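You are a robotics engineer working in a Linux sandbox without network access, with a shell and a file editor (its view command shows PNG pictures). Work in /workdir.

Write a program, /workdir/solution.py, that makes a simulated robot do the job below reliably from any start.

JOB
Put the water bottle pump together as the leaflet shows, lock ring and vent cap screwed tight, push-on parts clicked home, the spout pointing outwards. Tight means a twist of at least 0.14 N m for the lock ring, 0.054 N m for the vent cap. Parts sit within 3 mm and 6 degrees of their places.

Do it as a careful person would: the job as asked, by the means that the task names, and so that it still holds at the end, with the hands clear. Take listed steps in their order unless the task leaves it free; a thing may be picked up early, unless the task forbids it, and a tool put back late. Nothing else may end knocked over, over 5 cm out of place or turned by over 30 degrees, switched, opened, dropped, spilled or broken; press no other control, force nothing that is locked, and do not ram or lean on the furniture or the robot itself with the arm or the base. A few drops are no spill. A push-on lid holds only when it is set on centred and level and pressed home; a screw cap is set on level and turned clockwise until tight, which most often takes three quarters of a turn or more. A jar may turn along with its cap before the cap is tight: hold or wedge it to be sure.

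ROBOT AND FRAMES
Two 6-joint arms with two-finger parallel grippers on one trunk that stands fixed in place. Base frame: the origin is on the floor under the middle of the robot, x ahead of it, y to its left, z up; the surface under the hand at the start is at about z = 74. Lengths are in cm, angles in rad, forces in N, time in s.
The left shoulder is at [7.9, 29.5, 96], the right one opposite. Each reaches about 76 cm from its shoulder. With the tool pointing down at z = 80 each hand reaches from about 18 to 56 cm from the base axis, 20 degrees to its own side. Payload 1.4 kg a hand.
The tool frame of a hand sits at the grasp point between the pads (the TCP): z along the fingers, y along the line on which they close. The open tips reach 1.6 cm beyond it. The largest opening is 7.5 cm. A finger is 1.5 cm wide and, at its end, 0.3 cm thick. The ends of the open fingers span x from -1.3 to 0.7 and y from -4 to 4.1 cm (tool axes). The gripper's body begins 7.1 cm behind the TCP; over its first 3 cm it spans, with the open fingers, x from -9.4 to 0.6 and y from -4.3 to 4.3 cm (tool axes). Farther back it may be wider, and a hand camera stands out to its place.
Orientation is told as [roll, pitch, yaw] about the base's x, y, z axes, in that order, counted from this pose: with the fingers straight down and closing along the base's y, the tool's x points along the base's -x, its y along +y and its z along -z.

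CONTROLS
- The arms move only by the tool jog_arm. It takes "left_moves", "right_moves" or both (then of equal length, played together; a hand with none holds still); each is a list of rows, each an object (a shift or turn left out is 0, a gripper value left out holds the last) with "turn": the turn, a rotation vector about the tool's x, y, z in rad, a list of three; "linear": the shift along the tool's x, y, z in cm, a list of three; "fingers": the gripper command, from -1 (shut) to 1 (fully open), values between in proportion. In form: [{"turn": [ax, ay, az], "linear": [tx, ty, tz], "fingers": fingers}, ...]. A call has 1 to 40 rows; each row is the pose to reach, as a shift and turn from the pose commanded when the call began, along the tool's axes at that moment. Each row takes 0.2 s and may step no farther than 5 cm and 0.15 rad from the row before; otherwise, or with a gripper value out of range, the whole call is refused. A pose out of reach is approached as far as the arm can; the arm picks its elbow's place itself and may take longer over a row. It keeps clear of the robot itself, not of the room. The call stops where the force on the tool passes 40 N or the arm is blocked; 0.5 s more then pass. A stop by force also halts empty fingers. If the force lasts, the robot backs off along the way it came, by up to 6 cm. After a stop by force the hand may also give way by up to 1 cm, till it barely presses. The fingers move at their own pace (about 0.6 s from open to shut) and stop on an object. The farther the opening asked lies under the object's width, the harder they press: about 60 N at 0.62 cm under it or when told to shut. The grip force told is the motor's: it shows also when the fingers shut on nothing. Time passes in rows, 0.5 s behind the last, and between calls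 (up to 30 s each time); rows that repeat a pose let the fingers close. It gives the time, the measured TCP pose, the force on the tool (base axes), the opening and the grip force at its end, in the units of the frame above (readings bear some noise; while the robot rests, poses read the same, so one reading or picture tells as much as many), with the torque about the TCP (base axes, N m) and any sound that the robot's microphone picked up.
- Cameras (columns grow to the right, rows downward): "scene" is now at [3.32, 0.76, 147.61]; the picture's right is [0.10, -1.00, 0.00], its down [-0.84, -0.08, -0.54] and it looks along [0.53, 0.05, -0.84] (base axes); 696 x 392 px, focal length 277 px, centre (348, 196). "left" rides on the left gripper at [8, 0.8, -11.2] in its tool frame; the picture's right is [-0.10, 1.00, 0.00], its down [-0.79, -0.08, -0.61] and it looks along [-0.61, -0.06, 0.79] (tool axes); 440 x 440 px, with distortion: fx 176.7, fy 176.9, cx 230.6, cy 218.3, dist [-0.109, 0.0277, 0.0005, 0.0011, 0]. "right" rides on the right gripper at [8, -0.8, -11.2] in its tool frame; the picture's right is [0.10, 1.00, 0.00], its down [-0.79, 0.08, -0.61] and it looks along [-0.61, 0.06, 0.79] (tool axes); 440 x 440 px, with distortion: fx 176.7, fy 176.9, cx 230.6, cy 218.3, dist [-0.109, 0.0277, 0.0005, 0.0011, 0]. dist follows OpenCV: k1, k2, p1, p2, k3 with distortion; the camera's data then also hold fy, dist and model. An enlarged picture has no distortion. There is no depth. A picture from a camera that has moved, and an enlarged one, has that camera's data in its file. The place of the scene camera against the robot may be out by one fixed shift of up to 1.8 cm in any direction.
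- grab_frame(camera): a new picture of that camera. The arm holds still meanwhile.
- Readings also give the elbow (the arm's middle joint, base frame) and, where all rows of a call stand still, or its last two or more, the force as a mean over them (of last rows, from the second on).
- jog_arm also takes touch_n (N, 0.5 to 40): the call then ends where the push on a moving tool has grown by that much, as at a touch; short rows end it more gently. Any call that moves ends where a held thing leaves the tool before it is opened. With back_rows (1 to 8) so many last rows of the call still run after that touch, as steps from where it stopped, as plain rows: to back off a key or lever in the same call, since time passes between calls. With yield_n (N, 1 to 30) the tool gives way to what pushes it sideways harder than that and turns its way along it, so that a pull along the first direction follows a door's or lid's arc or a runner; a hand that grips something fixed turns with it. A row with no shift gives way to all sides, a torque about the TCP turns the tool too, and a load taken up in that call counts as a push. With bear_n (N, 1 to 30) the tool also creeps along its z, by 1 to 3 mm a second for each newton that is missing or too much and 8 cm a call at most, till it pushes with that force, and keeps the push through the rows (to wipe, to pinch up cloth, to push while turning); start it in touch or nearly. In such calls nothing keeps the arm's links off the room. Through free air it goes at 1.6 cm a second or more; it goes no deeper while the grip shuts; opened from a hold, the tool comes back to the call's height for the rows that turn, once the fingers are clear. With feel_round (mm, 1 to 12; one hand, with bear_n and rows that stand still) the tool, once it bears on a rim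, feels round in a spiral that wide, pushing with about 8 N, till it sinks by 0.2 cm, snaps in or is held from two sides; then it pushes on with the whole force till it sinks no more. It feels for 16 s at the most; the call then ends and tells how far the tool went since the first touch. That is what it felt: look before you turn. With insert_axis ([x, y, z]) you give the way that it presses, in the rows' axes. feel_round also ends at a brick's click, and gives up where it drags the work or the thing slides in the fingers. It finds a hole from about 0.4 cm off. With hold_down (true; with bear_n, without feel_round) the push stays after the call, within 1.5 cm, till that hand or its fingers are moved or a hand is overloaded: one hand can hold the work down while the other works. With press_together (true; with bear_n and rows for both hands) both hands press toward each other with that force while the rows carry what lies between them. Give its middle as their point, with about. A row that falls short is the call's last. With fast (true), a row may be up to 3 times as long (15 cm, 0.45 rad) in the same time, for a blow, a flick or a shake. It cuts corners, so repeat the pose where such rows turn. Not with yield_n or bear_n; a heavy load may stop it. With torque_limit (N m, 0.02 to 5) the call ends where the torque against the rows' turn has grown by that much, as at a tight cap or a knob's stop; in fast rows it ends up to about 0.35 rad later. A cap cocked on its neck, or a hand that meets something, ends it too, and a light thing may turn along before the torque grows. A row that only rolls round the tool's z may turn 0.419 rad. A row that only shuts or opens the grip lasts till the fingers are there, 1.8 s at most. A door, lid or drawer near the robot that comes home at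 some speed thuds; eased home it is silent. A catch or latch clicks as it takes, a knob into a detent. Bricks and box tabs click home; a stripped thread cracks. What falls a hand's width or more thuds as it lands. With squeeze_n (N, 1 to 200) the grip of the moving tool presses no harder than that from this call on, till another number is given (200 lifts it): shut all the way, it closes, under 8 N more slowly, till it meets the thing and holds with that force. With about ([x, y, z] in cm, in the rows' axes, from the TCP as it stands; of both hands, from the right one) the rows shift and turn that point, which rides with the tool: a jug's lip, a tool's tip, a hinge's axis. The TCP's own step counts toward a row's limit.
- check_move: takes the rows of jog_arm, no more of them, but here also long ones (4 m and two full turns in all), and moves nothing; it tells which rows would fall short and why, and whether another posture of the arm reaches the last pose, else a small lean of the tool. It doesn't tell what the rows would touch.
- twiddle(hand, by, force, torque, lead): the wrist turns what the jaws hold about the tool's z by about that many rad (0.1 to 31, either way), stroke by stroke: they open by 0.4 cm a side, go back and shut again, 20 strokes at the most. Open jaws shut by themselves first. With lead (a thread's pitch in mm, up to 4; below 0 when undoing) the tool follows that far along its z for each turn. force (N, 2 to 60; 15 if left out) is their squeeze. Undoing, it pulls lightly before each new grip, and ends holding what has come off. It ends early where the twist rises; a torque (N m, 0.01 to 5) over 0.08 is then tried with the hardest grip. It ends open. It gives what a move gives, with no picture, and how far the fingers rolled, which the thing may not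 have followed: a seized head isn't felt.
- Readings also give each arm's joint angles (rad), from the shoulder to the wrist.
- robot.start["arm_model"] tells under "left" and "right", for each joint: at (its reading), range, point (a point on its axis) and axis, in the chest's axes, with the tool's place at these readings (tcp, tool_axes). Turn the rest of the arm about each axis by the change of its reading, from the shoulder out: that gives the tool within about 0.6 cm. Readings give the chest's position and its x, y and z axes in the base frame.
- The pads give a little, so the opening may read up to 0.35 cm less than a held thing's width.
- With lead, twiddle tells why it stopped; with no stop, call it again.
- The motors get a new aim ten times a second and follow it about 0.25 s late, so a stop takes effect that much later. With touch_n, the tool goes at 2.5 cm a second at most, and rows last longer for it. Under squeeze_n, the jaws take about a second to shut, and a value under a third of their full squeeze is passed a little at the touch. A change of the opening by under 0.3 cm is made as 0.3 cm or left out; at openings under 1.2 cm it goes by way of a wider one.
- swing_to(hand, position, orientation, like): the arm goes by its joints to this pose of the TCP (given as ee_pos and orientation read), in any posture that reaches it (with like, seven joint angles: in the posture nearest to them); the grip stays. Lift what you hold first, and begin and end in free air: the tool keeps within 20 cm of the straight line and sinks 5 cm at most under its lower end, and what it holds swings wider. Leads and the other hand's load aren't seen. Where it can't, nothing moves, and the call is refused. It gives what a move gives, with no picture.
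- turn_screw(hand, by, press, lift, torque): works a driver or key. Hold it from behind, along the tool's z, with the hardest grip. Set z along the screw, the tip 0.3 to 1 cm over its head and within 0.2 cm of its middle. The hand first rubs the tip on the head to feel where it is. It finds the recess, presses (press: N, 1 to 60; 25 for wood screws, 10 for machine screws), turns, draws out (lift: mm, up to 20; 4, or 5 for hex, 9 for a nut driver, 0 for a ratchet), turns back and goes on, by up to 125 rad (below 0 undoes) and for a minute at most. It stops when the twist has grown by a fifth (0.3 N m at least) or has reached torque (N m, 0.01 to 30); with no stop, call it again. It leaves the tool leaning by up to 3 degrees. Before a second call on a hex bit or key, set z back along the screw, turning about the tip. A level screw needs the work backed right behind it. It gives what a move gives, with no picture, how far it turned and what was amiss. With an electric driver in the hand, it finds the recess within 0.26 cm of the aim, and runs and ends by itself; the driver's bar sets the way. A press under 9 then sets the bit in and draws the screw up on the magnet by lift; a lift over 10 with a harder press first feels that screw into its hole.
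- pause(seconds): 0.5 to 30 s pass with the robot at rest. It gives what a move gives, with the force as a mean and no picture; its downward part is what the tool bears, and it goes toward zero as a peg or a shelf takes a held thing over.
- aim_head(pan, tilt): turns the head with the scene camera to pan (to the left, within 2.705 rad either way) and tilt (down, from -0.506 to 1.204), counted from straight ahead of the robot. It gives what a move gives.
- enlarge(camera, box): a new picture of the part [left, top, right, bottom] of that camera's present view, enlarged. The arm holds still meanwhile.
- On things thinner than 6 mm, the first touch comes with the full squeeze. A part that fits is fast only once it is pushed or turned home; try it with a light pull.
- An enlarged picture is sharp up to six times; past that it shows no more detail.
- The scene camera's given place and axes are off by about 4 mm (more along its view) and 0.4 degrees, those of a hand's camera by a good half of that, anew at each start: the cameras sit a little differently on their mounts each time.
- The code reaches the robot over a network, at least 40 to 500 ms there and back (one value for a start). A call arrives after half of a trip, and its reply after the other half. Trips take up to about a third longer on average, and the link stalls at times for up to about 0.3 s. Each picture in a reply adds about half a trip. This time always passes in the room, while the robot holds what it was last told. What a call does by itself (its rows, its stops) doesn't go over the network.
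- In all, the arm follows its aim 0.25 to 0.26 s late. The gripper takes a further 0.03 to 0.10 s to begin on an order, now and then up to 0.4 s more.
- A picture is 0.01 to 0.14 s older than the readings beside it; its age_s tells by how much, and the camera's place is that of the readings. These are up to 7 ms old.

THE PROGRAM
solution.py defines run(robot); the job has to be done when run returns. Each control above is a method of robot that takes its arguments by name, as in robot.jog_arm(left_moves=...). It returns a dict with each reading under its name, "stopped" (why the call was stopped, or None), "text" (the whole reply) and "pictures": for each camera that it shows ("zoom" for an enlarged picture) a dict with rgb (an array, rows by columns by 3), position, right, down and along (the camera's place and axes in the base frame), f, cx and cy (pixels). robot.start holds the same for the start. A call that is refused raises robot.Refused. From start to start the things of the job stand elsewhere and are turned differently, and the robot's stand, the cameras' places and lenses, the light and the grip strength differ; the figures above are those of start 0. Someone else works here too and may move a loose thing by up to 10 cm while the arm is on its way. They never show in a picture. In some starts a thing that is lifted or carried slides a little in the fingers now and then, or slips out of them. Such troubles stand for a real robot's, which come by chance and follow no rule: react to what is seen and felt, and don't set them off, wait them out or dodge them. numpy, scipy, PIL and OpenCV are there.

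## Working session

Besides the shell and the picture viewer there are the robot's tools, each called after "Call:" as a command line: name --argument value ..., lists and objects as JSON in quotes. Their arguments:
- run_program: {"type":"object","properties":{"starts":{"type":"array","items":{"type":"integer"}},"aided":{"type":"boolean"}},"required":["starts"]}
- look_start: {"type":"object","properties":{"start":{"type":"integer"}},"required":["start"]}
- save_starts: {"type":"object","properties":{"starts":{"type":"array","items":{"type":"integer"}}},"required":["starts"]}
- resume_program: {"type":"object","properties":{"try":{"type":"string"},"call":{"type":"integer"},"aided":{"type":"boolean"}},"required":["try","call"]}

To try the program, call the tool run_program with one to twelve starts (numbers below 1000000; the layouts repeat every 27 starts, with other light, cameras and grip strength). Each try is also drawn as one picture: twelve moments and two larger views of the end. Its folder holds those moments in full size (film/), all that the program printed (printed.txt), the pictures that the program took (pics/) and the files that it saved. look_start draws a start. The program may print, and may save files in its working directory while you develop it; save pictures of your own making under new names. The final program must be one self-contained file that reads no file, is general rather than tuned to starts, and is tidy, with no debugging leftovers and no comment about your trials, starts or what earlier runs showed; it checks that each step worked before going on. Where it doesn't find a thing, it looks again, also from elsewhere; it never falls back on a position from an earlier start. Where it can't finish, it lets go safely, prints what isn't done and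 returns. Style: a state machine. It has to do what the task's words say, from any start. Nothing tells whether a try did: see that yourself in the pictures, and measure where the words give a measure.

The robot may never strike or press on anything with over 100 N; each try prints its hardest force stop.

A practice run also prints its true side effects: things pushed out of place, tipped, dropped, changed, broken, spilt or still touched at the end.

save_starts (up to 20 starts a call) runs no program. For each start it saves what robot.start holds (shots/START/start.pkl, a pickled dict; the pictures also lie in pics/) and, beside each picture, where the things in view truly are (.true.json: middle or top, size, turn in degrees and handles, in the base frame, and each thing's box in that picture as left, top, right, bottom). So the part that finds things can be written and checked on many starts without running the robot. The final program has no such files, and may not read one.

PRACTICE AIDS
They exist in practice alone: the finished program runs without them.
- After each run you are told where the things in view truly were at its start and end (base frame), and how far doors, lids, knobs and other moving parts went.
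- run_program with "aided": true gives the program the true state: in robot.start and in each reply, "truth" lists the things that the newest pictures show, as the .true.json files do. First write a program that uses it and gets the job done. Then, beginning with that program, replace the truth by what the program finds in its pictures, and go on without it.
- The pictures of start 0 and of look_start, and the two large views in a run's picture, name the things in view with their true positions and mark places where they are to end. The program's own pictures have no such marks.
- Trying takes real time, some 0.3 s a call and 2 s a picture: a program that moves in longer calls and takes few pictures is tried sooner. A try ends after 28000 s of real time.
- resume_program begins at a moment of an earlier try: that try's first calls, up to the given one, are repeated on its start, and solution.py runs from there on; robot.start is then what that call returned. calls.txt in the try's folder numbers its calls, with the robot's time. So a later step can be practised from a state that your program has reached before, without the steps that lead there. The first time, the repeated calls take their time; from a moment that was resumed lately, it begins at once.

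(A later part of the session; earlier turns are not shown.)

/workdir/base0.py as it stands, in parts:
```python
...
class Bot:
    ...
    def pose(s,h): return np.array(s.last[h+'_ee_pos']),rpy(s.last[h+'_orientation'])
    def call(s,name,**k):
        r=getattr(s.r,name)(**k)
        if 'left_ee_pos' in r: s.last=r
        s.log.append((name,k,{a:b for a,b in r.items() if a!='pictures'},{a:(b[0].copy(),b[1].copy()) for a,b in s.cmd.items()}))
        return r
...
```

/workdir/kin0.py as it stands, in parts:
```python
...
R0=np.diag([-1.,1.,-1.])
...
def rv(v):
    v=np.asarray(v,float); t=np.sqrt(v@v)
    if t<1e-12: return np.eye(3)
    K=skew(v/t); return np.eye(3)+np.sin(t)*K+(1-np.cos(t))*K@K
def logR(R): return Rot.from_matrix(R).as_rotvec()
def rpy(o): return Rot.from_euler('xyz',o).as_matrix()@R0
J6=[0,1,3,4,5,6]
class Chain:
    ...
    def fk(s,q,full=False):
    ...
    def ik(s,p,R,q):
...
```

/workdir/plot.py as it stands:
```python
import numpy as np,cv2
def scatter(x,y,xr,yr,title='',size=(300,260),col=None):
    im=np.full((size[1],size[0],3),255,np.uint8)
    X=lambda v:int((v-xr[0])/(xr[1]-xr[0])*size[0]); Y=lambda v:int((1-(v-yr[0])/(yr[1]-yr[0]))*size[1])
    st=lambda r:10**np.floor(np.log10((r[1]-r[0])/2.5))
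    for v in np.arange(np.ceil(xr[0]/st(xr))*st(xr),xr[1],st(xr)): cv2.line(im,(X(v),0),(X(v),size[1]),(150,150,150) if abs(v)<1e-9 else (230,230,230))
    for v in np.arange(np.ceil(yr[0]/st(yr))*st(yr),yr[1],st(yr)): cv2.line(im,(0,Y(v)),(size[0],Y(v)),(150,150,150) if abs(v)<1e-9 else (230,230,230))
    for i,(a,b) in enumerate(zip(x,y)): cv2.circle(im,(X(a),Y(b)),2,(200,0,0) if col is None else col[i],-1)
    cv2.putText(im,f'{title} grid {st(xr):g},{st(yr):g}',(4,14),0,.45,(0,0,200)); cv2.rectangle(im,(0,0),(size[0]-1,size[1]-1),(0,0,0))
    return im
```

View /workdir/tmp/a.png

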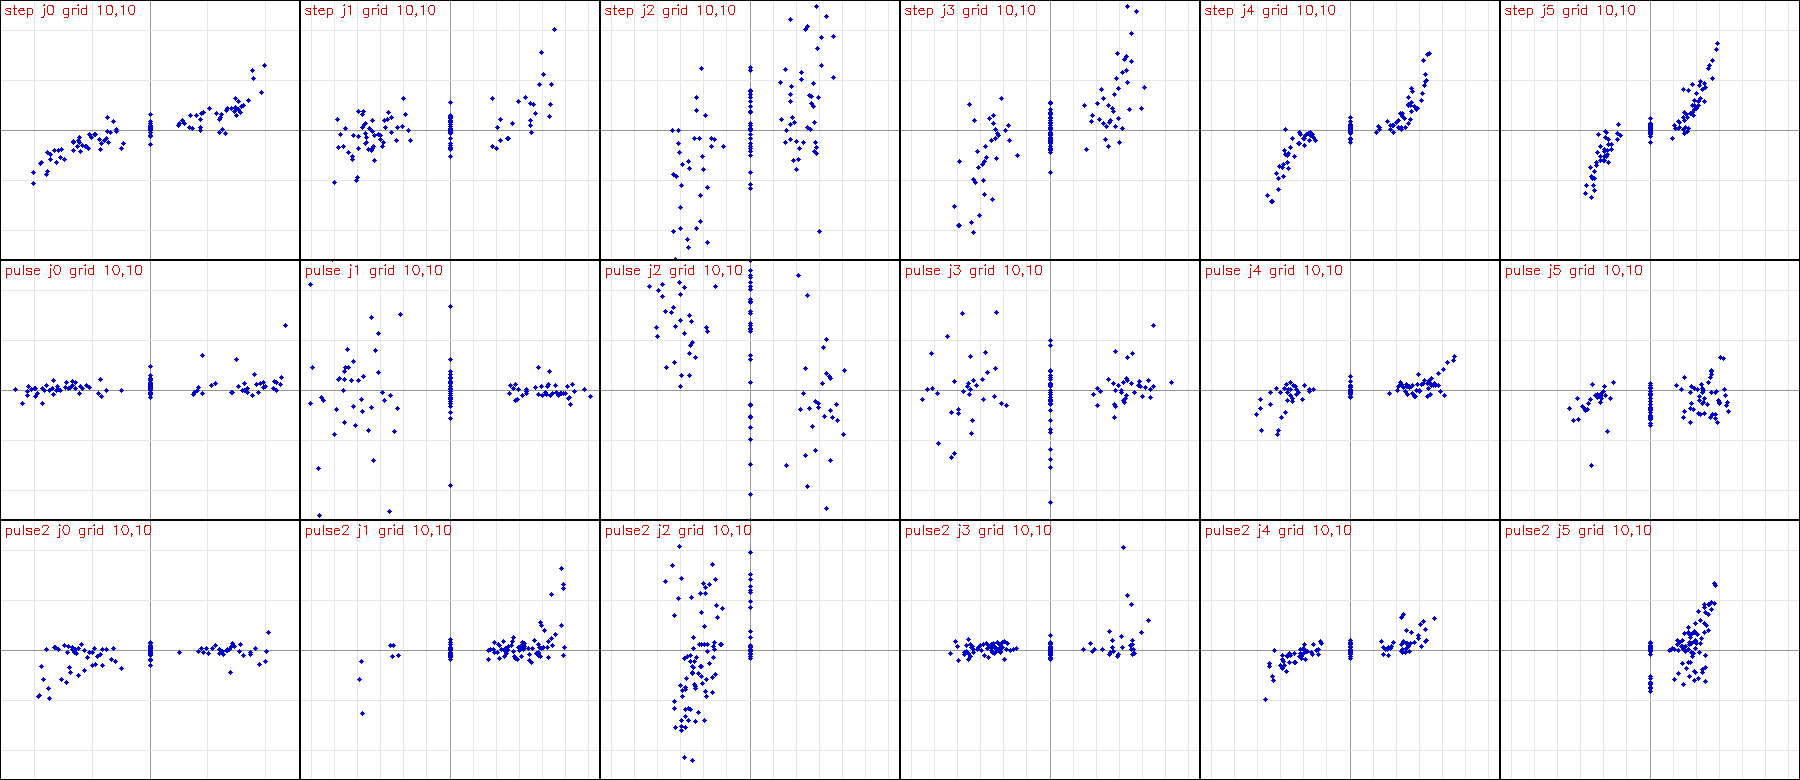

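```bash
cd /workdir; python3 - <<'EOF'
import pickle,numpy as np,cv2
from plot import *
from kin0 import *
np.set_printoptions(precision=2,suppress=True,linewidth=200)
o=pickle.load(open('runs/005_start4/id.pkl','rb')); C=Chain(pickle.load(open('shots/4/start.pkl','rb')),'left')
print([sum(r[0]==m for r in o) for m in ('step','pulse','pulse2')])
q0=C.ik(np.array([46,8,88.]),R0,C.q0)[0]
for i in range(0,len(o),12): print(i,((o[i][1]-q0)*1000).round(), C.fk(o[i][1])[0])
for hyp in 'B':
    qc=o[0][1].copy(); pt,Rt=C.fk(qc)   # true command
    data=[]
    for i,(m,q,a,q1,q2) in enumerate(o):
        seq=[(q+a,q,q1),(q1,q1,q2)] if m=='step' else [(q,q,q2)]
        for k,(qn,qm,qe) in enumerate(seq):
            pa,Ra=C.fk(qc); p,R=C.fk(qn); Rm=C.fk(qm)[1]
            pt=pt+Rm@Ra.T@(p-pa); Rt=rv(Rm@logR(Ra.T@R))@Rt; qc=qn
            qt=C.ik(pt,Rt,qn)[0]
            data.append((m,k,qt-qm,qe-qm))
        if i%12==0: print(i,'offset',pt-p,((qt-qn)*1000).round())
    x=[d for d in data if d[0]=='step']; a=np.array([r[2] for r in x])*1000; d=np.array([r[3] for r in x])*1000
    col=[(200,0,0) if r[1]==0 else (0,0,220) for r in x]
    cv2.imwrite('tmp/a.png',np.hstack([scatter(a[:,j],d[:,j],(-65,65) if j else (-26,26),(-26,26),f'j{j}',col=col) for j in range(6)]))
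EOF
```

```text
[110, 110, 110]
0 [  4. -17.  18. -16.  -5. -15.] [45.97  7.76 88.29]
12 [ -2.   9.  -5.  -8.   2. -13.] [46.27  8.05 87.68]
24 [ -9.   9. -25.   9. -22. -16.] [46.29  7.99 88.24]
36 [ 5.  8.  8.  8. 11.  8.] [45.58  8.15 87.49]
48 [ 5. 16. 10. -6. -9. -4.] [45.65  7.77 87.11]
60 [-15.   9.  14.  -2.  -1.  18.] [46.02  8.67 87.32]
72 [-3. 15. -5.  3. -9. 18.] [45.93  7.96 87.47]
84 [ -2.  29. -28.  14.  -5.  15.] [46.06  7.93 87.41]
96 [  2.  28. -41.  -5.   1.   4.] [46.67  7.57 87.65]
108 [ -6.  21. -36.  13.   4.  19.] [46.43  8.1  87.87]
120 [ -4.  27. -89.  16.   9.   3.] [47.32  7.7  88.74]
132 [  -0.   33. -130.   19.    9.   -6.] [47.86  7.27 89.4 ]
144 [  -4.   58. -306.   52.   23.    4.] [50.08  6.6  92.42]
156 [   2.   57. -253.   34.   23.    1.] [49.53  6.55 91.2 ]
168 [   6.   10. -138.   13.   -4.  -30.] [48.04  6.74 90.69]
180 [ 41. -36. 159. -32. -14. -57.] [42.67  7.68 86.21]
192 [  48.  -45.  395.  -32.  -21. -112.] [37.12 10.54 82.78]
204 [  56.  -49.  543.  -30.  -18. -163.] [33.32 12.69 81.38]
216 [  71.  -52.  699.  -28.   -6. -212.] [29.15 15.04 80.53]
228 [  75.  -56.  810.  -27.    3. -274.] [26.34 17.04 80.42]
240 [  78.  -59.  952.  -28.    8. -330.] [22.74 19.48 80.72]
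252 [  68.  -60. 1062.   -6.    6. -364.] [19.88 21.53 81.84]
264 [  32.  -63. 1048.    8.    8. -339.] [20.4  21.82 82.09]
276 [   9.  -49.  955.   33.   -7. -314.] [22.49 20.78 81.87]
288 [  -9.  -40.  929.   33.   -8. -276.] [23.13 20.64 81.57]
300 [ -20.  -18.  837.   34.  -10. -225.] [25.32 19.58 80.84]
312 [ -37.  -14.  743.   36.   -4. -203.] [27.96 18.8  80.69]
324 [ -37.    2.  704.   37.   -1. -168.] [28.75 18.34 80.33]
0 offset [-0.12  0.02  0.09] [ 1. -8. 12. -4. -0.  1.]
12 offset [-0.3   0.2   0.27] [ -1. -27.  39. -12.   1.  -1.]
24 offset [-0.62  0.38  0.53] [ -1. -52.  76. -24.   1.  -2.]
36 offset [-0.92  0.56  0.75] [ -2. -76. 112. -36.   0.  -2.]
48 offset [-1.33  0.68  0.99] [  -0. -103.  153.  -49.    0.   -0.]
60 offset [-1.83  0.94  1.39] [  -1. -133.  192.  -58.    0.   -0.]
72 offset [-2.55  1.32  1.79] [  -2. -188.  275.  -86.   -0.   -0.]
84 offset [-2.87  1.4   2.  ] [   0. -207.  302.  -94.   -0.    1.]
96 offset [-3.    1.58  2.18] [  -2. -221.  321.  -98.   -0.   -1.]
108 offset [-3.2   1.75  2.36] [  -3. -236.  338. -102.    1.   -2.]
120 offset [-3.2   1.77  2.39] [  -4. -243.  350. -106.    0.   -3.]
132 offset [-3.21  1.77  2.4 ] [  -3. -250.  364. -113.    0.   -2.]
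144 offset [-3.29  1.8   2.47] [  -4. -296.  449. -152.   -0.   -3.]
156 offset [-3.32  1.82  2.49] [  -3. -285.  427. -141.   -0.   -2.]
168 offset [-3.51  1.94  2.64] [  -3. -266.  379. -111.    0.   -2.]
180 offset [-3.6   2.01  2.77] [  -1. -231.  304.  -73.    1.    0.]
192 offset [-3.65  2.07  2.9 ] [  -1. -217.  277.  -59.    1.    0.]
204 offset [-3.66  2.1   2.96] [  -0. -210.  264.  -53.    1.    1.]
216 offset [-3.66  2.13  3.03] [   1. -204.  254.  -49.    0.    1.]
228 offset [-3.64  2.14  3.07] [   1. -200.  247.  -47.    0.    1.]
240 offset [-3.63  2.15  3.13] [   1. -195.  240.  -45.    0.    1.]
252 offset [-3.61  2.15  3.17] [  -1. -191.  235.  -43.    2.    0.]
264 offset [-3.61  2.16  3.18] [  -6. -192.  235.  -43.    6.   -3.]
276 offset [-3.6   2.16  3.2 ] [  -9. -196.  240.  -43.    8.   -5.]
288 offset [-3.6   2.16  3.21] [ -12. -196.  242.  -45.   10.   -6.]
300 offset [-3.6   2.16  3.24] [ -13. -200.  250.  -49.   10.   -7.]
312 offset [-3.6   2.17  3.28] [ -14. -206.  255.  -49.   10.   -9.]
324 offset [-3.6   2.18  3.29] [ -14. -208.  261.  -52.   10.   -9.]
```

```bash
cd /workdir; cat kin0.py base0.py > solution.py; cat >> solution.py <<'EOF'
def run(robot):
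    b=Bot(robot); out=[]; rng=np.random.default_rng(0)
    h='left'; p0=[42,10,88]
    C=Chain(robot.start,h)
    r=b.call('swing_to',hand=h,position=p0,orientation=[0,0,0])
    b.cmd[h]=(np.array(p0,float),R0)
    q0,_=C.ik(np.array(p0,float),R0,C.q0)
    def rows(tag,qs):
        pa,Ra=b.cmd[h]; rr=[]
        for q in qs:
            p,R=C.fk(q); rr.append(dict(linear=list(Ra.T@(p-pa)),turn=list(logR(Ra.T@R))))
        r=b.call('jog_arm',**{h+'_moves':rr}); b.cmd[h]=(p,R)
        out.append((tag,[x-q0 for x in qs],np.array(r[h+'_joint angles'])[J6]-q0,C.ik(*b.pose(h),q0)[0]-q0,r[h+'_ft_force'],r[h+'_ft_torque'],r['time_s'],r['text']))
    E=np.eye(6)
    for i in range(3): rows('zero',[q0])
    rows('long',[q0]*30)
    for j in (1,2,3):
        for a in (.05,.05,-.05,-.05): rows('pulse',[q0+a*E[j],q0+a*E[j],q0])
        rows('zero',[q0])
    for i in range(12):
        a=rng.uniform(-.04,.04,6); rows('rnd',[q0+a,q0])
    for j in (1,2):
        for a in (0,.01,.02,.025,.03,.035,.04,.045,.05,.055,.06,.06,.06,.03,.01,0,-.005,-.01,-.015,-.02,-.025,-.03,-.035,-.04,-.045,-.05,-.05,-.02,0): rows('ramp',[q0+a*E[j]])
    pickle.dump(out,open('id.pkl','wb'))
EOF
```

```text
(no output)
```

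Call:
run_program --starts '[4]'

```text
start 4: the program ran to its end; ended at 93 s after 90 calls; force stops 0; side effects: none; picture: runs/006_start4/film.png
truly, at the start (base frame, cm): pump body middle [49.0, 1.0, 76.9], turned -107.0 degrees; seal ring middle [38.4, 16.1, 74.4], turned 26.0 degrees; valve ball middle [48.7, 23.0, 75.2], turned -87.0 degrees; bellows middle [46.3, 34.7, 77.6], turned 109.0 degrees; valve cage middle [56.4, 14.1, 75.3], turned 126.0 degrees; lock ring middle [60.9, 23.2, 74.9], turned -9.0 degrees; vent cap middle [50.7, -24.2, 74.8], turned 116.0 degrees; riser pipe middle [37.4, 4.4, 74.8], turned -163.0 degrees; spout middle [42.4, -14.5, 74.8], turned 122.0 degrees; press top middle [45.8, 14.3, 75.0], turned -167.0 degrees; small dish middle [48.7, 23.0, 74.5], turned -87.0 degrees
truly, at the end (base frame, cm): pump body middle [49.0, 1.0, 76.9], turned -107.0 degrees; seal ring middle [38.4, 16.1, 74.4], turned 26.0 degrees; valve ball middle [48.7, 23.0, 75.2], turned -87.0 degrees; bellows middle [46.3, 34.7, 77.6], turned 109.0 degrees; valve cage middle [56.4, 14.1, 75.3], turned 126.0 degrees; lock ring middle [60.9, 23.2, 74.9], turned -9.0 degrees; vent cap middle [50.7, -24.2, 74.8], turned 116.0 degrees; riser pipe middle [37.4, 4.4, 74.8], turned -163.0 degrees; spout middle [42.4, -14.5, 74.8], turned 122.0 degrees; press top middle [45.8, 14.3, 75.0], turned -167.0 degrees; small dish middle [48.7, 23.0, 74.5], turned -87.0 degrees; leaflet middle [80.9, 5.0, 87.3], turned -90.0 degrees
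```

```bash
cd /workdir; python3 - <<'EOF'
import pickle,numpy as np
o=pickle.load(open('runs/006_start4/id.pkl','rb'))
f=lambda v:' '.join(f'{x*1000:3.0f}' for x in v)
for t,qs,qj,qi,F,T,ts,tx in o:
    ex=[l for l in tx.split('\n') if not any(l.startswith(k) for k in('time','left_','right_','chest','head','left joints'))]
    print(t[:3],f(qs[0][1:4]),'|',f(qj),'|',f(qi[1:4]),'|',round(F[0]),round(F[2]),ex or '')
EOF
```

```text
zer   0   0   0 |   7 -16  12  18  -4 -15 | -17  14  17 | -9 0 
zer   0   0   0 |   7 -16  12  18  -4 -15 | -16  13  17 | -9 -1 
zer   0   0   0 |   7 -16  10  18  -4 -15 | -16  11  18 | -9 -1 
lon   0   0   0 |   5 -15   9  18  -4 -15 | -15  10  17 | -6 0 
pul  50   0   0 |   5  22   9  18  -4 -15 |  23   8  18 | 0 -2 
pul  50   0   0 |   5  22   9  16  -4 -13 |  24   6  19 | 3 -1 
pul -50   0   0 |   5  -9   9  16  -4 -11 | -10   9  17 | -3 0 
pul -50   0   0 |   5 -11   9  13  -4 -10 | -11  10  13 | 1 0 
zer   0   0   0 |   5  -9   9   9  -4 -10 | -11  10  10 | 0 1 
pul   0  50   0 |   5  -9  29  11  -4  -8 | -11  32   8 | -6 -1 
pul   0  50   0 |   5  -9  31  11  -4  -8 |  -9  31  12 | -8 -2 
pul   0 -50   0 |   4  -9   3   9  -4  -8 | -12   7   7 | 2 2 
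pul   0 -50   0 |   5  -9  -9   9  -2  -8 | -10  -9   9 | 3 2 
zer   0   0   0 |   4  -9  -7   9  -4  -8 | -10  -7   9 | 3 3 
pul   0   0  50 |   5  -9  -7  18  -4  -8 | -10  -7  18 | 2 2 
pul   0   0  50 |   4  -9  -9  21  -4  -8 | -10  -6  20 | 0 1 
pul   0   0 -50 |   4  -9  -7 -17  -4  -8 | -10  -6 -17 | 0 0 
pul   0   0 -50 |   4  -9  -7 -20  -4  -8 | -10  -6 -21 | 2 1 
zer   0   0   0 |   4  -9  -7 -19  -4  -8 |  -9  -7 -20 | 0 0 
rnd -18 -37 -39 |   4  -9  -9 -20  -2   3 |  -8  -8 -20 | -2 0 
rnd  18   3  35 |   4  -6  -9   1  -4  -6 |  -5  -9   2 | -1 1 
rnd -37  18 -26 |   7  -6  -7   1   0  -6 |  -7  -7  -0 | 2 1 
rnd  -6 -38 -30 |   4  -6  -7   1   0  -4 |  -7  -6  -1 | 2 2 
rnd  -9  40  38 |   4  -6   7   4   0  -4 |  -7   9   4 | -6 -1 
rnd  -9 -29  18 |   4  -6  -4   2   0  -4 |  -7  -3   2 | -1 0 
rnd  31  35 -11 |   4  -6  16   4   0  -4 |  -5  16   4 | -8 -2 
rnd -13  -9  31 |   2  -6  12   4  -2  -4 |  -6  13   4 | -6 -2 
rnd  27  23 -21 |  -3  -6  12   2   0  -4 |  -6  13   2 | -2 0 
rnd -28  -4  24 |  -3  -6  12   2   0  -8 |  -7  13   2 | -2 0 
rnd -24 -33   6 |  -3  -6   5   2   0  -6 |  -5   5   2 | 0 1 
rnd  35 -11 -32 |  -3  -6   5   1   0   4 |  -5   4   1 | 0 0 
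ram   0   0   0 |  -3  -6   5   1   0   3 |  -5   5   1 | 0 0 
ram  10   0   0 |  -3  -6   5   1   0   3 |  -6   6  -0 | -3 0 
ram  20   0   0 |  -3  -4   5   1   0   3 |  -4   3   2 | -5 0 
ram  25   0   0 |  -2  -3   3   1   0   3 |  -3   6  -0 | -7 0 
ram  30   0   0 |  -2  -3   5   1   0   3 |  -3   7  -2 | -4 1 
ram  35   0   0 |  -2  10   3   1   0   3 |   9   5   1 | -6 0 
ram  40   0   0 |  -2  10   5   1   0   3 |   8   8  -2 | -3 2 
ram  45   0   0 |  -3  22   3   2   0   3 |  20   6   1 | -6 -1 
ram  50   0   0 |  -3  22   3   1   0   3 |  20   7  -0 | -6 1 
ram  55   0   0 |  -2  25   3   1   2   3 |  24   6  -1 | -4 1 
ram  60   0   0 |  -2  38   3   2   0   3 |  38   3   3 | -6 1 
ram  60   0   0 |  -2  38   3   2   0   3 |  38   5   2 | -6 0 
ram  60   0   0 |  -2  39   3   2   0   3 |  38   5   2 | -7 0 
ram  30   0   0 |  -2  38   3   2   0   3 |  36   6   1 | 0 -1 
ram  10   0   0 |  -2  36   3   2   0   3 |  35   5   2 | 2 -2 
ram   0   0   0 |  -2  36   3   2   0   3 |  35   3   3 | 4 -2 
ram  -5   0   0 |  -2  34   3   2   0   3 |  35   3   3 | 3 -2 
ram -10   0   0 |  -2  32   3   1   0   3 |  32   4   2 | 7 -1 
ram -15   0   0 |  -2  20   3   2   0   3 |  20   3   3 | 2 -3 
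ram -20   0   0 |  -2  18   3   1   0   3 |  19   4   1 | 6 -1 
ram -25   0   0 |  -2  18   2   2   0   3 |  18   5   1 | 1 -3 
ram -30   0   0 |  -2   3   3   1   0   3 |   3   3   1 | 6 -1 
ram -35   0   0 |  -3   3   3   1   0   3 |   1   5  -0 | 2 -3 
ram -40   0   0 |  -2   3   3   1   0   3 |   2   3   1 | 4 -3 
ram -45   0   0 |  -2 -15   3  -1   0   3 | -15   3  -1 | 5 -2 
ram -50   0   0 |  -2 -15   2   1   0   3 | -15   2   2 | 3 -3 
ram -50   0   0 |  -2 -15   2   1   0   3 | -16   3  -0 | 2 -2 
ram -20   0   0 |  -2 -15   3  -1   0   3 | -15   3  -1 | 5 0 
ram   0   0   0 |  -2 -13   2   1   0   3 | -14   2  -0 | 0 1 
ram   0   0   0 |  -2 -13   2  -1   0   3 | -14   3  -0 | 0 1 
ram   0  10   0 |  -2 -13   2   1   0   3 | -13   3  -0 | 0 2 
ram   0  20   0 |  -2 -13   3   1   0   3 | -14   5  -1 | 0 2 
ram   0  25   0 |  -2 -13  12  -1   0   3 | -14  13  -2 | 3 3 
ram   0  30   0 |  -2 -13  16   1   0   3 | -11  13   3 | 2 2 
ram   0  35   0 |  -2 -13  26  -1   0   3 | -14  29  -2 | 3 3 
ram   0  40   0 |  -0 -13  31  -1   0   3 | -14  32   0 | 5 2 
ram   0  45   0 |  -0 -13  33   1   2   3 | -13  32   1 | 2 3 
ram   0  50   0 |  -2 -13  33   1   0   3 | -13  33   1 | 0 2 
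ram   0  55   0 |  -2 -13  42   1   0   3 | -14  43  -1 | 3 2 
ram   0  60   0 |  -0 -13  42   1   0   3 | -14  43   0 | 2 1 
ram   0  60   0 |  -0 -13  42   1   0   3 | -13  43   0 | 2 2 
ram   0  60   0 |  -0 -13  42   1   0   3 | -14  44  -1 | 1 2 
ram   0  30   0 |  -0 -13  40   1   0   3 | -12  41   1 | -4 -1 
ram   0  10   0 |  -2 -11  21   1   0   3 | -11  21   1 | -5 -1 
ram   0   0   0 |  -2 -11  21   1   0   3 | -11  20   1 | -7 -1 
ram   0  -5   0 |  -0 -11  10   1   0   3 | -14  15  -1 | -8 -2 
ram   0 -10   0 |  -2 -11   7   1   0   3 | -11   6   1 | -6 -2 
ram   0 -15   0 |  -2 -11  -5   1   0   3 | -12  -3   0 | -9 -2 
ram   0 -20   0 |  -0 -11  -9   1   0   3 | -12  -5  -0 | -9 -1 
ram   0 -25   0 |  -0 -11 -14   1   0   3 | -11 -11  -0 | -9 -2 
ram   0 -30   0 |  -2  -9 -25   1   0   3 | -11 -23   1 | -9 -2 
ram   0 -35   0 |  -0 -11 -25   1   0   3 | -12 -22  -1 | -4 -1 
ram   0 -40   0 |  -0  -9 -33   1   0   3 | -10 -32   1 | -8 -2 
ram   0 -45   0 |  -0  -9 -33   1   0   3 | -11 -31  -1 | -9 -3 
ram   0 -50   0 |  -2  -9 -46   1   0   3 | -11 -43  -1 | -8 -2 
ram   0 -50   0 |  -2  -9 -46   1   0   3 | -11 -44  -1 | -7 0 
ram   0 -20   0 |  -2 -11 -37  -1   0   3 | -11 -36  -2 | 3 2 
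ram   0   0   0 |  -0 -11 -18   1   0   3 | -11 -16  -1 | 2 3 
```

```bash
cd /workdir; cat > exp_common.py <<'EOF'
import pickle,time
CAMP={'left':np.array([8,.8,-11.2]),'right':np.array([8,-.8,-11.2])}
def toolR(yaw,lean=0,az=None):
    R=rv([0,0,yaw])@R0
    if lean:
        az=yaw if az is None else az
        R=rv(np.array([np.sin(az),-np.cos(az),0])*lean)@R
    return R
class Bot2:
    def __init__(s,robot):
        s.r=robot; s.last=robot.start; s.C={h:Chain(robot.start,h) for h in CAMP}; s.qc={h:s.C[h].q0.copy() for h in CAMP}; s.shots=[]
        s.cam={}
        for h in CAMP:
            p,R=s.pose(h); c=robot.start['pictures'][h]
            s.cam[h]=(R.T@(c['position']-p),R.T@np.array([c['right'],c['down'],c['along']]).T,c)
    def pose(s,h): return np.array(s.last[h+'_ee_pos']),rpy(s.last[h+'_orientation'])
    def q(s,h): return s.C[h].ik(*s.pose(h),np.array(s.last[h+'_joint angles'])[J6])[0]
    def rows(s,h,qs,f=None,**k):
        C=s.C[h]
        for i in range(0,len(qs),40):
            pa,Ra=C.fk(s.qc[h]); rr=[]
            for q in qs[i:i+40]:
                p,R=C.fk(q); rr.append(dict(linear=list(Ra.T@(p-pa)),turn=list(logR(Ra.T@R))))
                if f is not None: rr[-1]['fingers']=f
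            s.last=s.r.jog_arm(**{h+'_moves':rr},**k); s.qc[h]=np.array(q)
            if s.last['stopped'] or 'out of reach' in s.last['text']: print('!!',s.last['stopped'],[l for l in s.last['text'].split('\n') if 'reach' in l])
        return s.last
    def goq(s,h,q,f=None):
        C=s.C[h]; q0=s.qc[h]; n=1
        while True:
            P=[C.fk(q0+(q-q0)*i/n) for i in range(n+1)]
            if all(np.linalg.norm(a[0]-b[0])<3.5 and np.linalg.norm(logR(a[1].T@b[1]))<.14 for a,b in zip(P,P[1:])): break
            n+=1
        return s.rows(h,[q0+(q-q0)*i/n for i in range(1,n+1)],f)
    def ik(s,h,p,R):
        C=s.C[h]
        for q0 in (s.qc[h],C.q0):
            q,e=C.ik(np.array(p,float),R,q0)
            if e<.02 and (q>C.lim[:,0]+.06).all() and (q<C.lim[:,1]-.06).all() and q[2]>.3: return q
    def go(s,h,p,R,f=None):
        q=s.ik(h,p,R)
        if q is None: return False
        s.goq(h,q,f); return True
    def zoom(s,h,P,rad,tag=''):
        p,R=s.pose(h); t,Rc,c=s.cam[h]; d=Rc.T@(R.T@(np.array(P)-p)-t); x=d[:2]/d[2]; r2=x@x; k=c['dist']
        u=x*(1+k[0]*r2+k[1]*r2*r2)*c['f']+[c['cx'],c['cy']]; w=max(36.6,rad/np.linalg.norm(d)*c['f'])
        u=np.clip(u,w,440-w)
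        z=s.r.enlarge(camera=h,box=[int(round(v)) for v in (u[0]-w,u[1]-w,u[0]+w,u[1]+w)])['pictures']['zoom']
        s.shots.append(dict(tag=tag,hand=h,pic=z,pose=(p,R),q=s.q(h),qc=s.qc[h].copy(),width=s.last[h+'_width'],P=np.array(P)))
        return z
    def viewpose(s,h,P,R,dist,off=(2.5,0,1)):
        t=CAMP[h]; d=np.array(off)-t; d/=np.linalg.norm(d)
        return np.array(P)-R@(t+d*dist)
EOF
cat kin0.py exp_common.py > solution.py; cat >> solution.py <<'EOF'
def run(robot):
    b=Bot2(robot); rng=np.random.default_rng(1); t0=time.time()
    T={t['name']:t for t in robot.start['truth']}
    home={'left':([30,35,95],toolR(0)),'right':([30,-35,95],toolR(0))}
    for h in home: b.go(h,*home[h])
    for h,sg in (('left',-1),('right',1)):
        P=np.array(T['pump body']['centre'])
        n=0
        while n<16:
            R=toolR(sg*.6+rng.uniform(-1.3,1.3),rng.uniform(0,.6),sg*.6+rng.uniform(-1,1))
            p=b.viewpose(h,P,R,rng.uniform(21,26),(4,0,1))
            if p[2]<84 or (p+R@CAMP[h])[2]<85 or p[0]>52: continue
            if b.go(h,p,R): b.zoom(h,P,7.5,'pump body'); n+=1
        for name in ['seal ring','valve ball','valve cage','bellows','lock ring','vent cap','riser pipe','spout','press top']:
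            P=np.array(T[name]['centre']); n=0
            if P[1]*sg>4: continue
            az=np.arctan2(P[1]+30*sg,P[0]-6)
            for i in range(200):
                R=toolR(az+rng.uniform(-.8,.8),[0,.5,.6,.3][n]+rng.uniform(0,.1),az+rng.uniform(-.5,.5))
                p=b.viewpose(h,P,R,rng.uniform(18,25),(3,0,1))
                if p[2]<80 or (p+R@CAMP[h])[2]<83 or p[0]>54: continue
                if any(np.hypot(*(p-T[k]['centre'])[:2])<9 and p[2]<85 for k in ('pump body','bellows')): continue
                q=b.ik(h,p,R)
                if q is None: continue
                qq=b.qc[h].copy(); qq[1]-=.15; b.goq(h,qq); qq=q.copy(); qq[1]-=.15; b.goq(h,qq)
                b.goq(h,q); b.zoom(h,P,max(T[name]['size'])*.6+1.3,name); n+=1
                if n==4: break
        qq=b.qc[h].copy(); qq[1]-=.2; b.goq(h,qq); b.go(h,*home[h])
    pickle.dump(b.shots,open('shots.pkl','wb')); print(time.time()-t0,len(b.shots))
EOF
```

```text
(no output)
```

Call:
run_program --starts '[0]' --aided true

```text
start 0: the program ran to its end; ended at 230 s after 230 calls; force stops 0; side effects: none; picture: runs/007_start0/film.png
truly, at the start (base frame, cm): pump body middle [49.0, 1.4, 76.9], turned -98.0 degrees; seal ring middle [57.8, -2.6, 74.4], turned -31.0 degrees; valve ball middle [46.4, 17.2, 75.2], turned -120.0 degrees; bellows middle [34.6, 19.7, 77.6], turned 105.0 degrees; valve cage middle [47.1, 29.6, 75.3], turned 165.0 degrees; lock ring middle [50.5, -13.4, 74.9], turned 114.0 degrees; vent cap middle [42.8, -12.9, 74.8], turned 132.0 degrees; riser pipe middle [41.4, -2.6, 74.8], turned 158.0 degrees; spout middle [34.4, 1.0, 74.8], turned 129.0 degrees; press top middle [51.0, -25.9, 75.0], turned -49.0 degrees; new lamp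 disc middle [37.0, -50.0, 74.9], turned -90.0 degrees; small dish middle [46.4, 17.2, 74.5], turned -120.0 degrees; frosted lens middle [47.0, -47.0, 74.8], turned -90.0 degrees; spot lamp base middle [44.0, -65.0, 76.9], turned -90.0 degrees; reflector middle [55.0, -53.0, 75.2], turned -90.0 degrees; burnt lamp disc middle [33.0, -75.0, 74.9], turned -90.0 degrees
truly, at the end (base frame, cm): pump body middle [49.0, 1.4, 76.9], turned -98.0 degrees; seal ring middle [57.8, -2.6, 74.4], turned -31.0 degrees; valve ball middle [46.4, 17.2, 75.2], turned -120.0 degrees; bellows middle [34.6, 19.7, 77.6], turned 105.0 degrees; valve cage middle [47.1, 29.6, 75.3], turned 165.0 degrees; lock ring middle [50.5, -13.4, 74.9], turned 114.0 degrees; vent cap middle [42.8, -12.9, 74.8], turned 132.0 degrees; riser pipe middle [41.4, -2.6, 74.8], turned 158.0 degrees; spout middle [34.4, 1.0, 74.8], turned 129.0 degrees; press top middle [51.0, -25.9, 75.0], turned -49.0 degrees; new lamp disc middle [37.0, -50.0, 74.9], turned -90.0 degrees; frosted lens middle [47.0, -47.0, 74.8], turned -90.0 degrees; small dish middle [46.4, 17.2, 74.5], turned -120.0 degrees; reflector middle [55.0, -53.0, 75.2], turned -90.0 degrees; spot lamp base middle [44.0, -65.0, 76.9], turned -90.0 degrees
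77.47399187088013 72
```

```bash
cd /workdir; python3 - <<'EOF'
import pickle,numpy as np,cv2
S=pickle.load(open('runs/007_start0/shots.pkl','rb'))
print([(i,s['tag'][:6],s['hand'][0]) for i,s in enumerate(S) if s['tag']!='pump body'])
def sheet(ix,cols,fn,sz=440):
    ims=[]
    for i in ix:
        im=cv2.resize(S[i]['pic']['rgb'][::-1,::-1,::-1].copy(),(sz,sz),interpolation=cv2.INTER_AREA); cv2.putText(im,str(i),(4,16),0,.6,(0,255,255)); ims.append(im)
    while len(ims)%cols: ims.append(np.zeros_like(ims[0]))
    cv2.imwrite(fn,np.vstack([np.hstack(ims[i:i+cols]) for i in range(0,len(ims),cols)]))
sheet([i for i,s in enumerate(S) if s['tag']!='pump body'],8,'tmp/a.png',230)
sheet([i for i,s in enumerate(S) if s['tag']=='pump body' and s['hand']=='right'][:8],4,'tmp/b.png',440)
EOF
```

```text
[(16, 'valve ', 'l'), (17, 'valve ', 'l'), (18, 'valve ', 'l'), (19, 'valve ', 'l'), (20, 'valve ', 'l'), (21, 'valve ', 'l'), (22, 'valve ', 'l'), (23, 'valve ', 'l'), (24, 'bellow', 'l'), (25, 'bellow', 'l'), (26, 'bellow', 'l'), (27, 'bellow', 'l'), (28, 'riser ', 'l'), (29, 'riser ', 'l'), (30, 'riser ', 'l'), (31, 'riser ', 'l'), (32, 'spout', 'l'), (33, 'spout', 'l'), (34, 'spout', 'l'), (35, 'spout', 'l'), (52, 'lock r', 'r'), (53, 'lock r', 'r'), (54, 'lock r', 'r'), (55, 'lock r', 'r'), (56, 'vent c', 'r'), (57, 'vent c', 'r'), (58, 'vent c', 'r'), (59, 'vent c', 'r'), (60, 'riser ', 'r'), (61, 'riser ', 'r'), (62, 'riser ', 'r'), (63, 'riser ', 'r'), (64, 'spout', 'r'), (65, 'spout', 'r'), (66, 'spout', 'r'), (67, 'spout', 'r'), (68, 'press ', 'r'), (69, 'press ', 'r'), (70, 'press ', 'r'), (71, 'press ', 'r')]
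```

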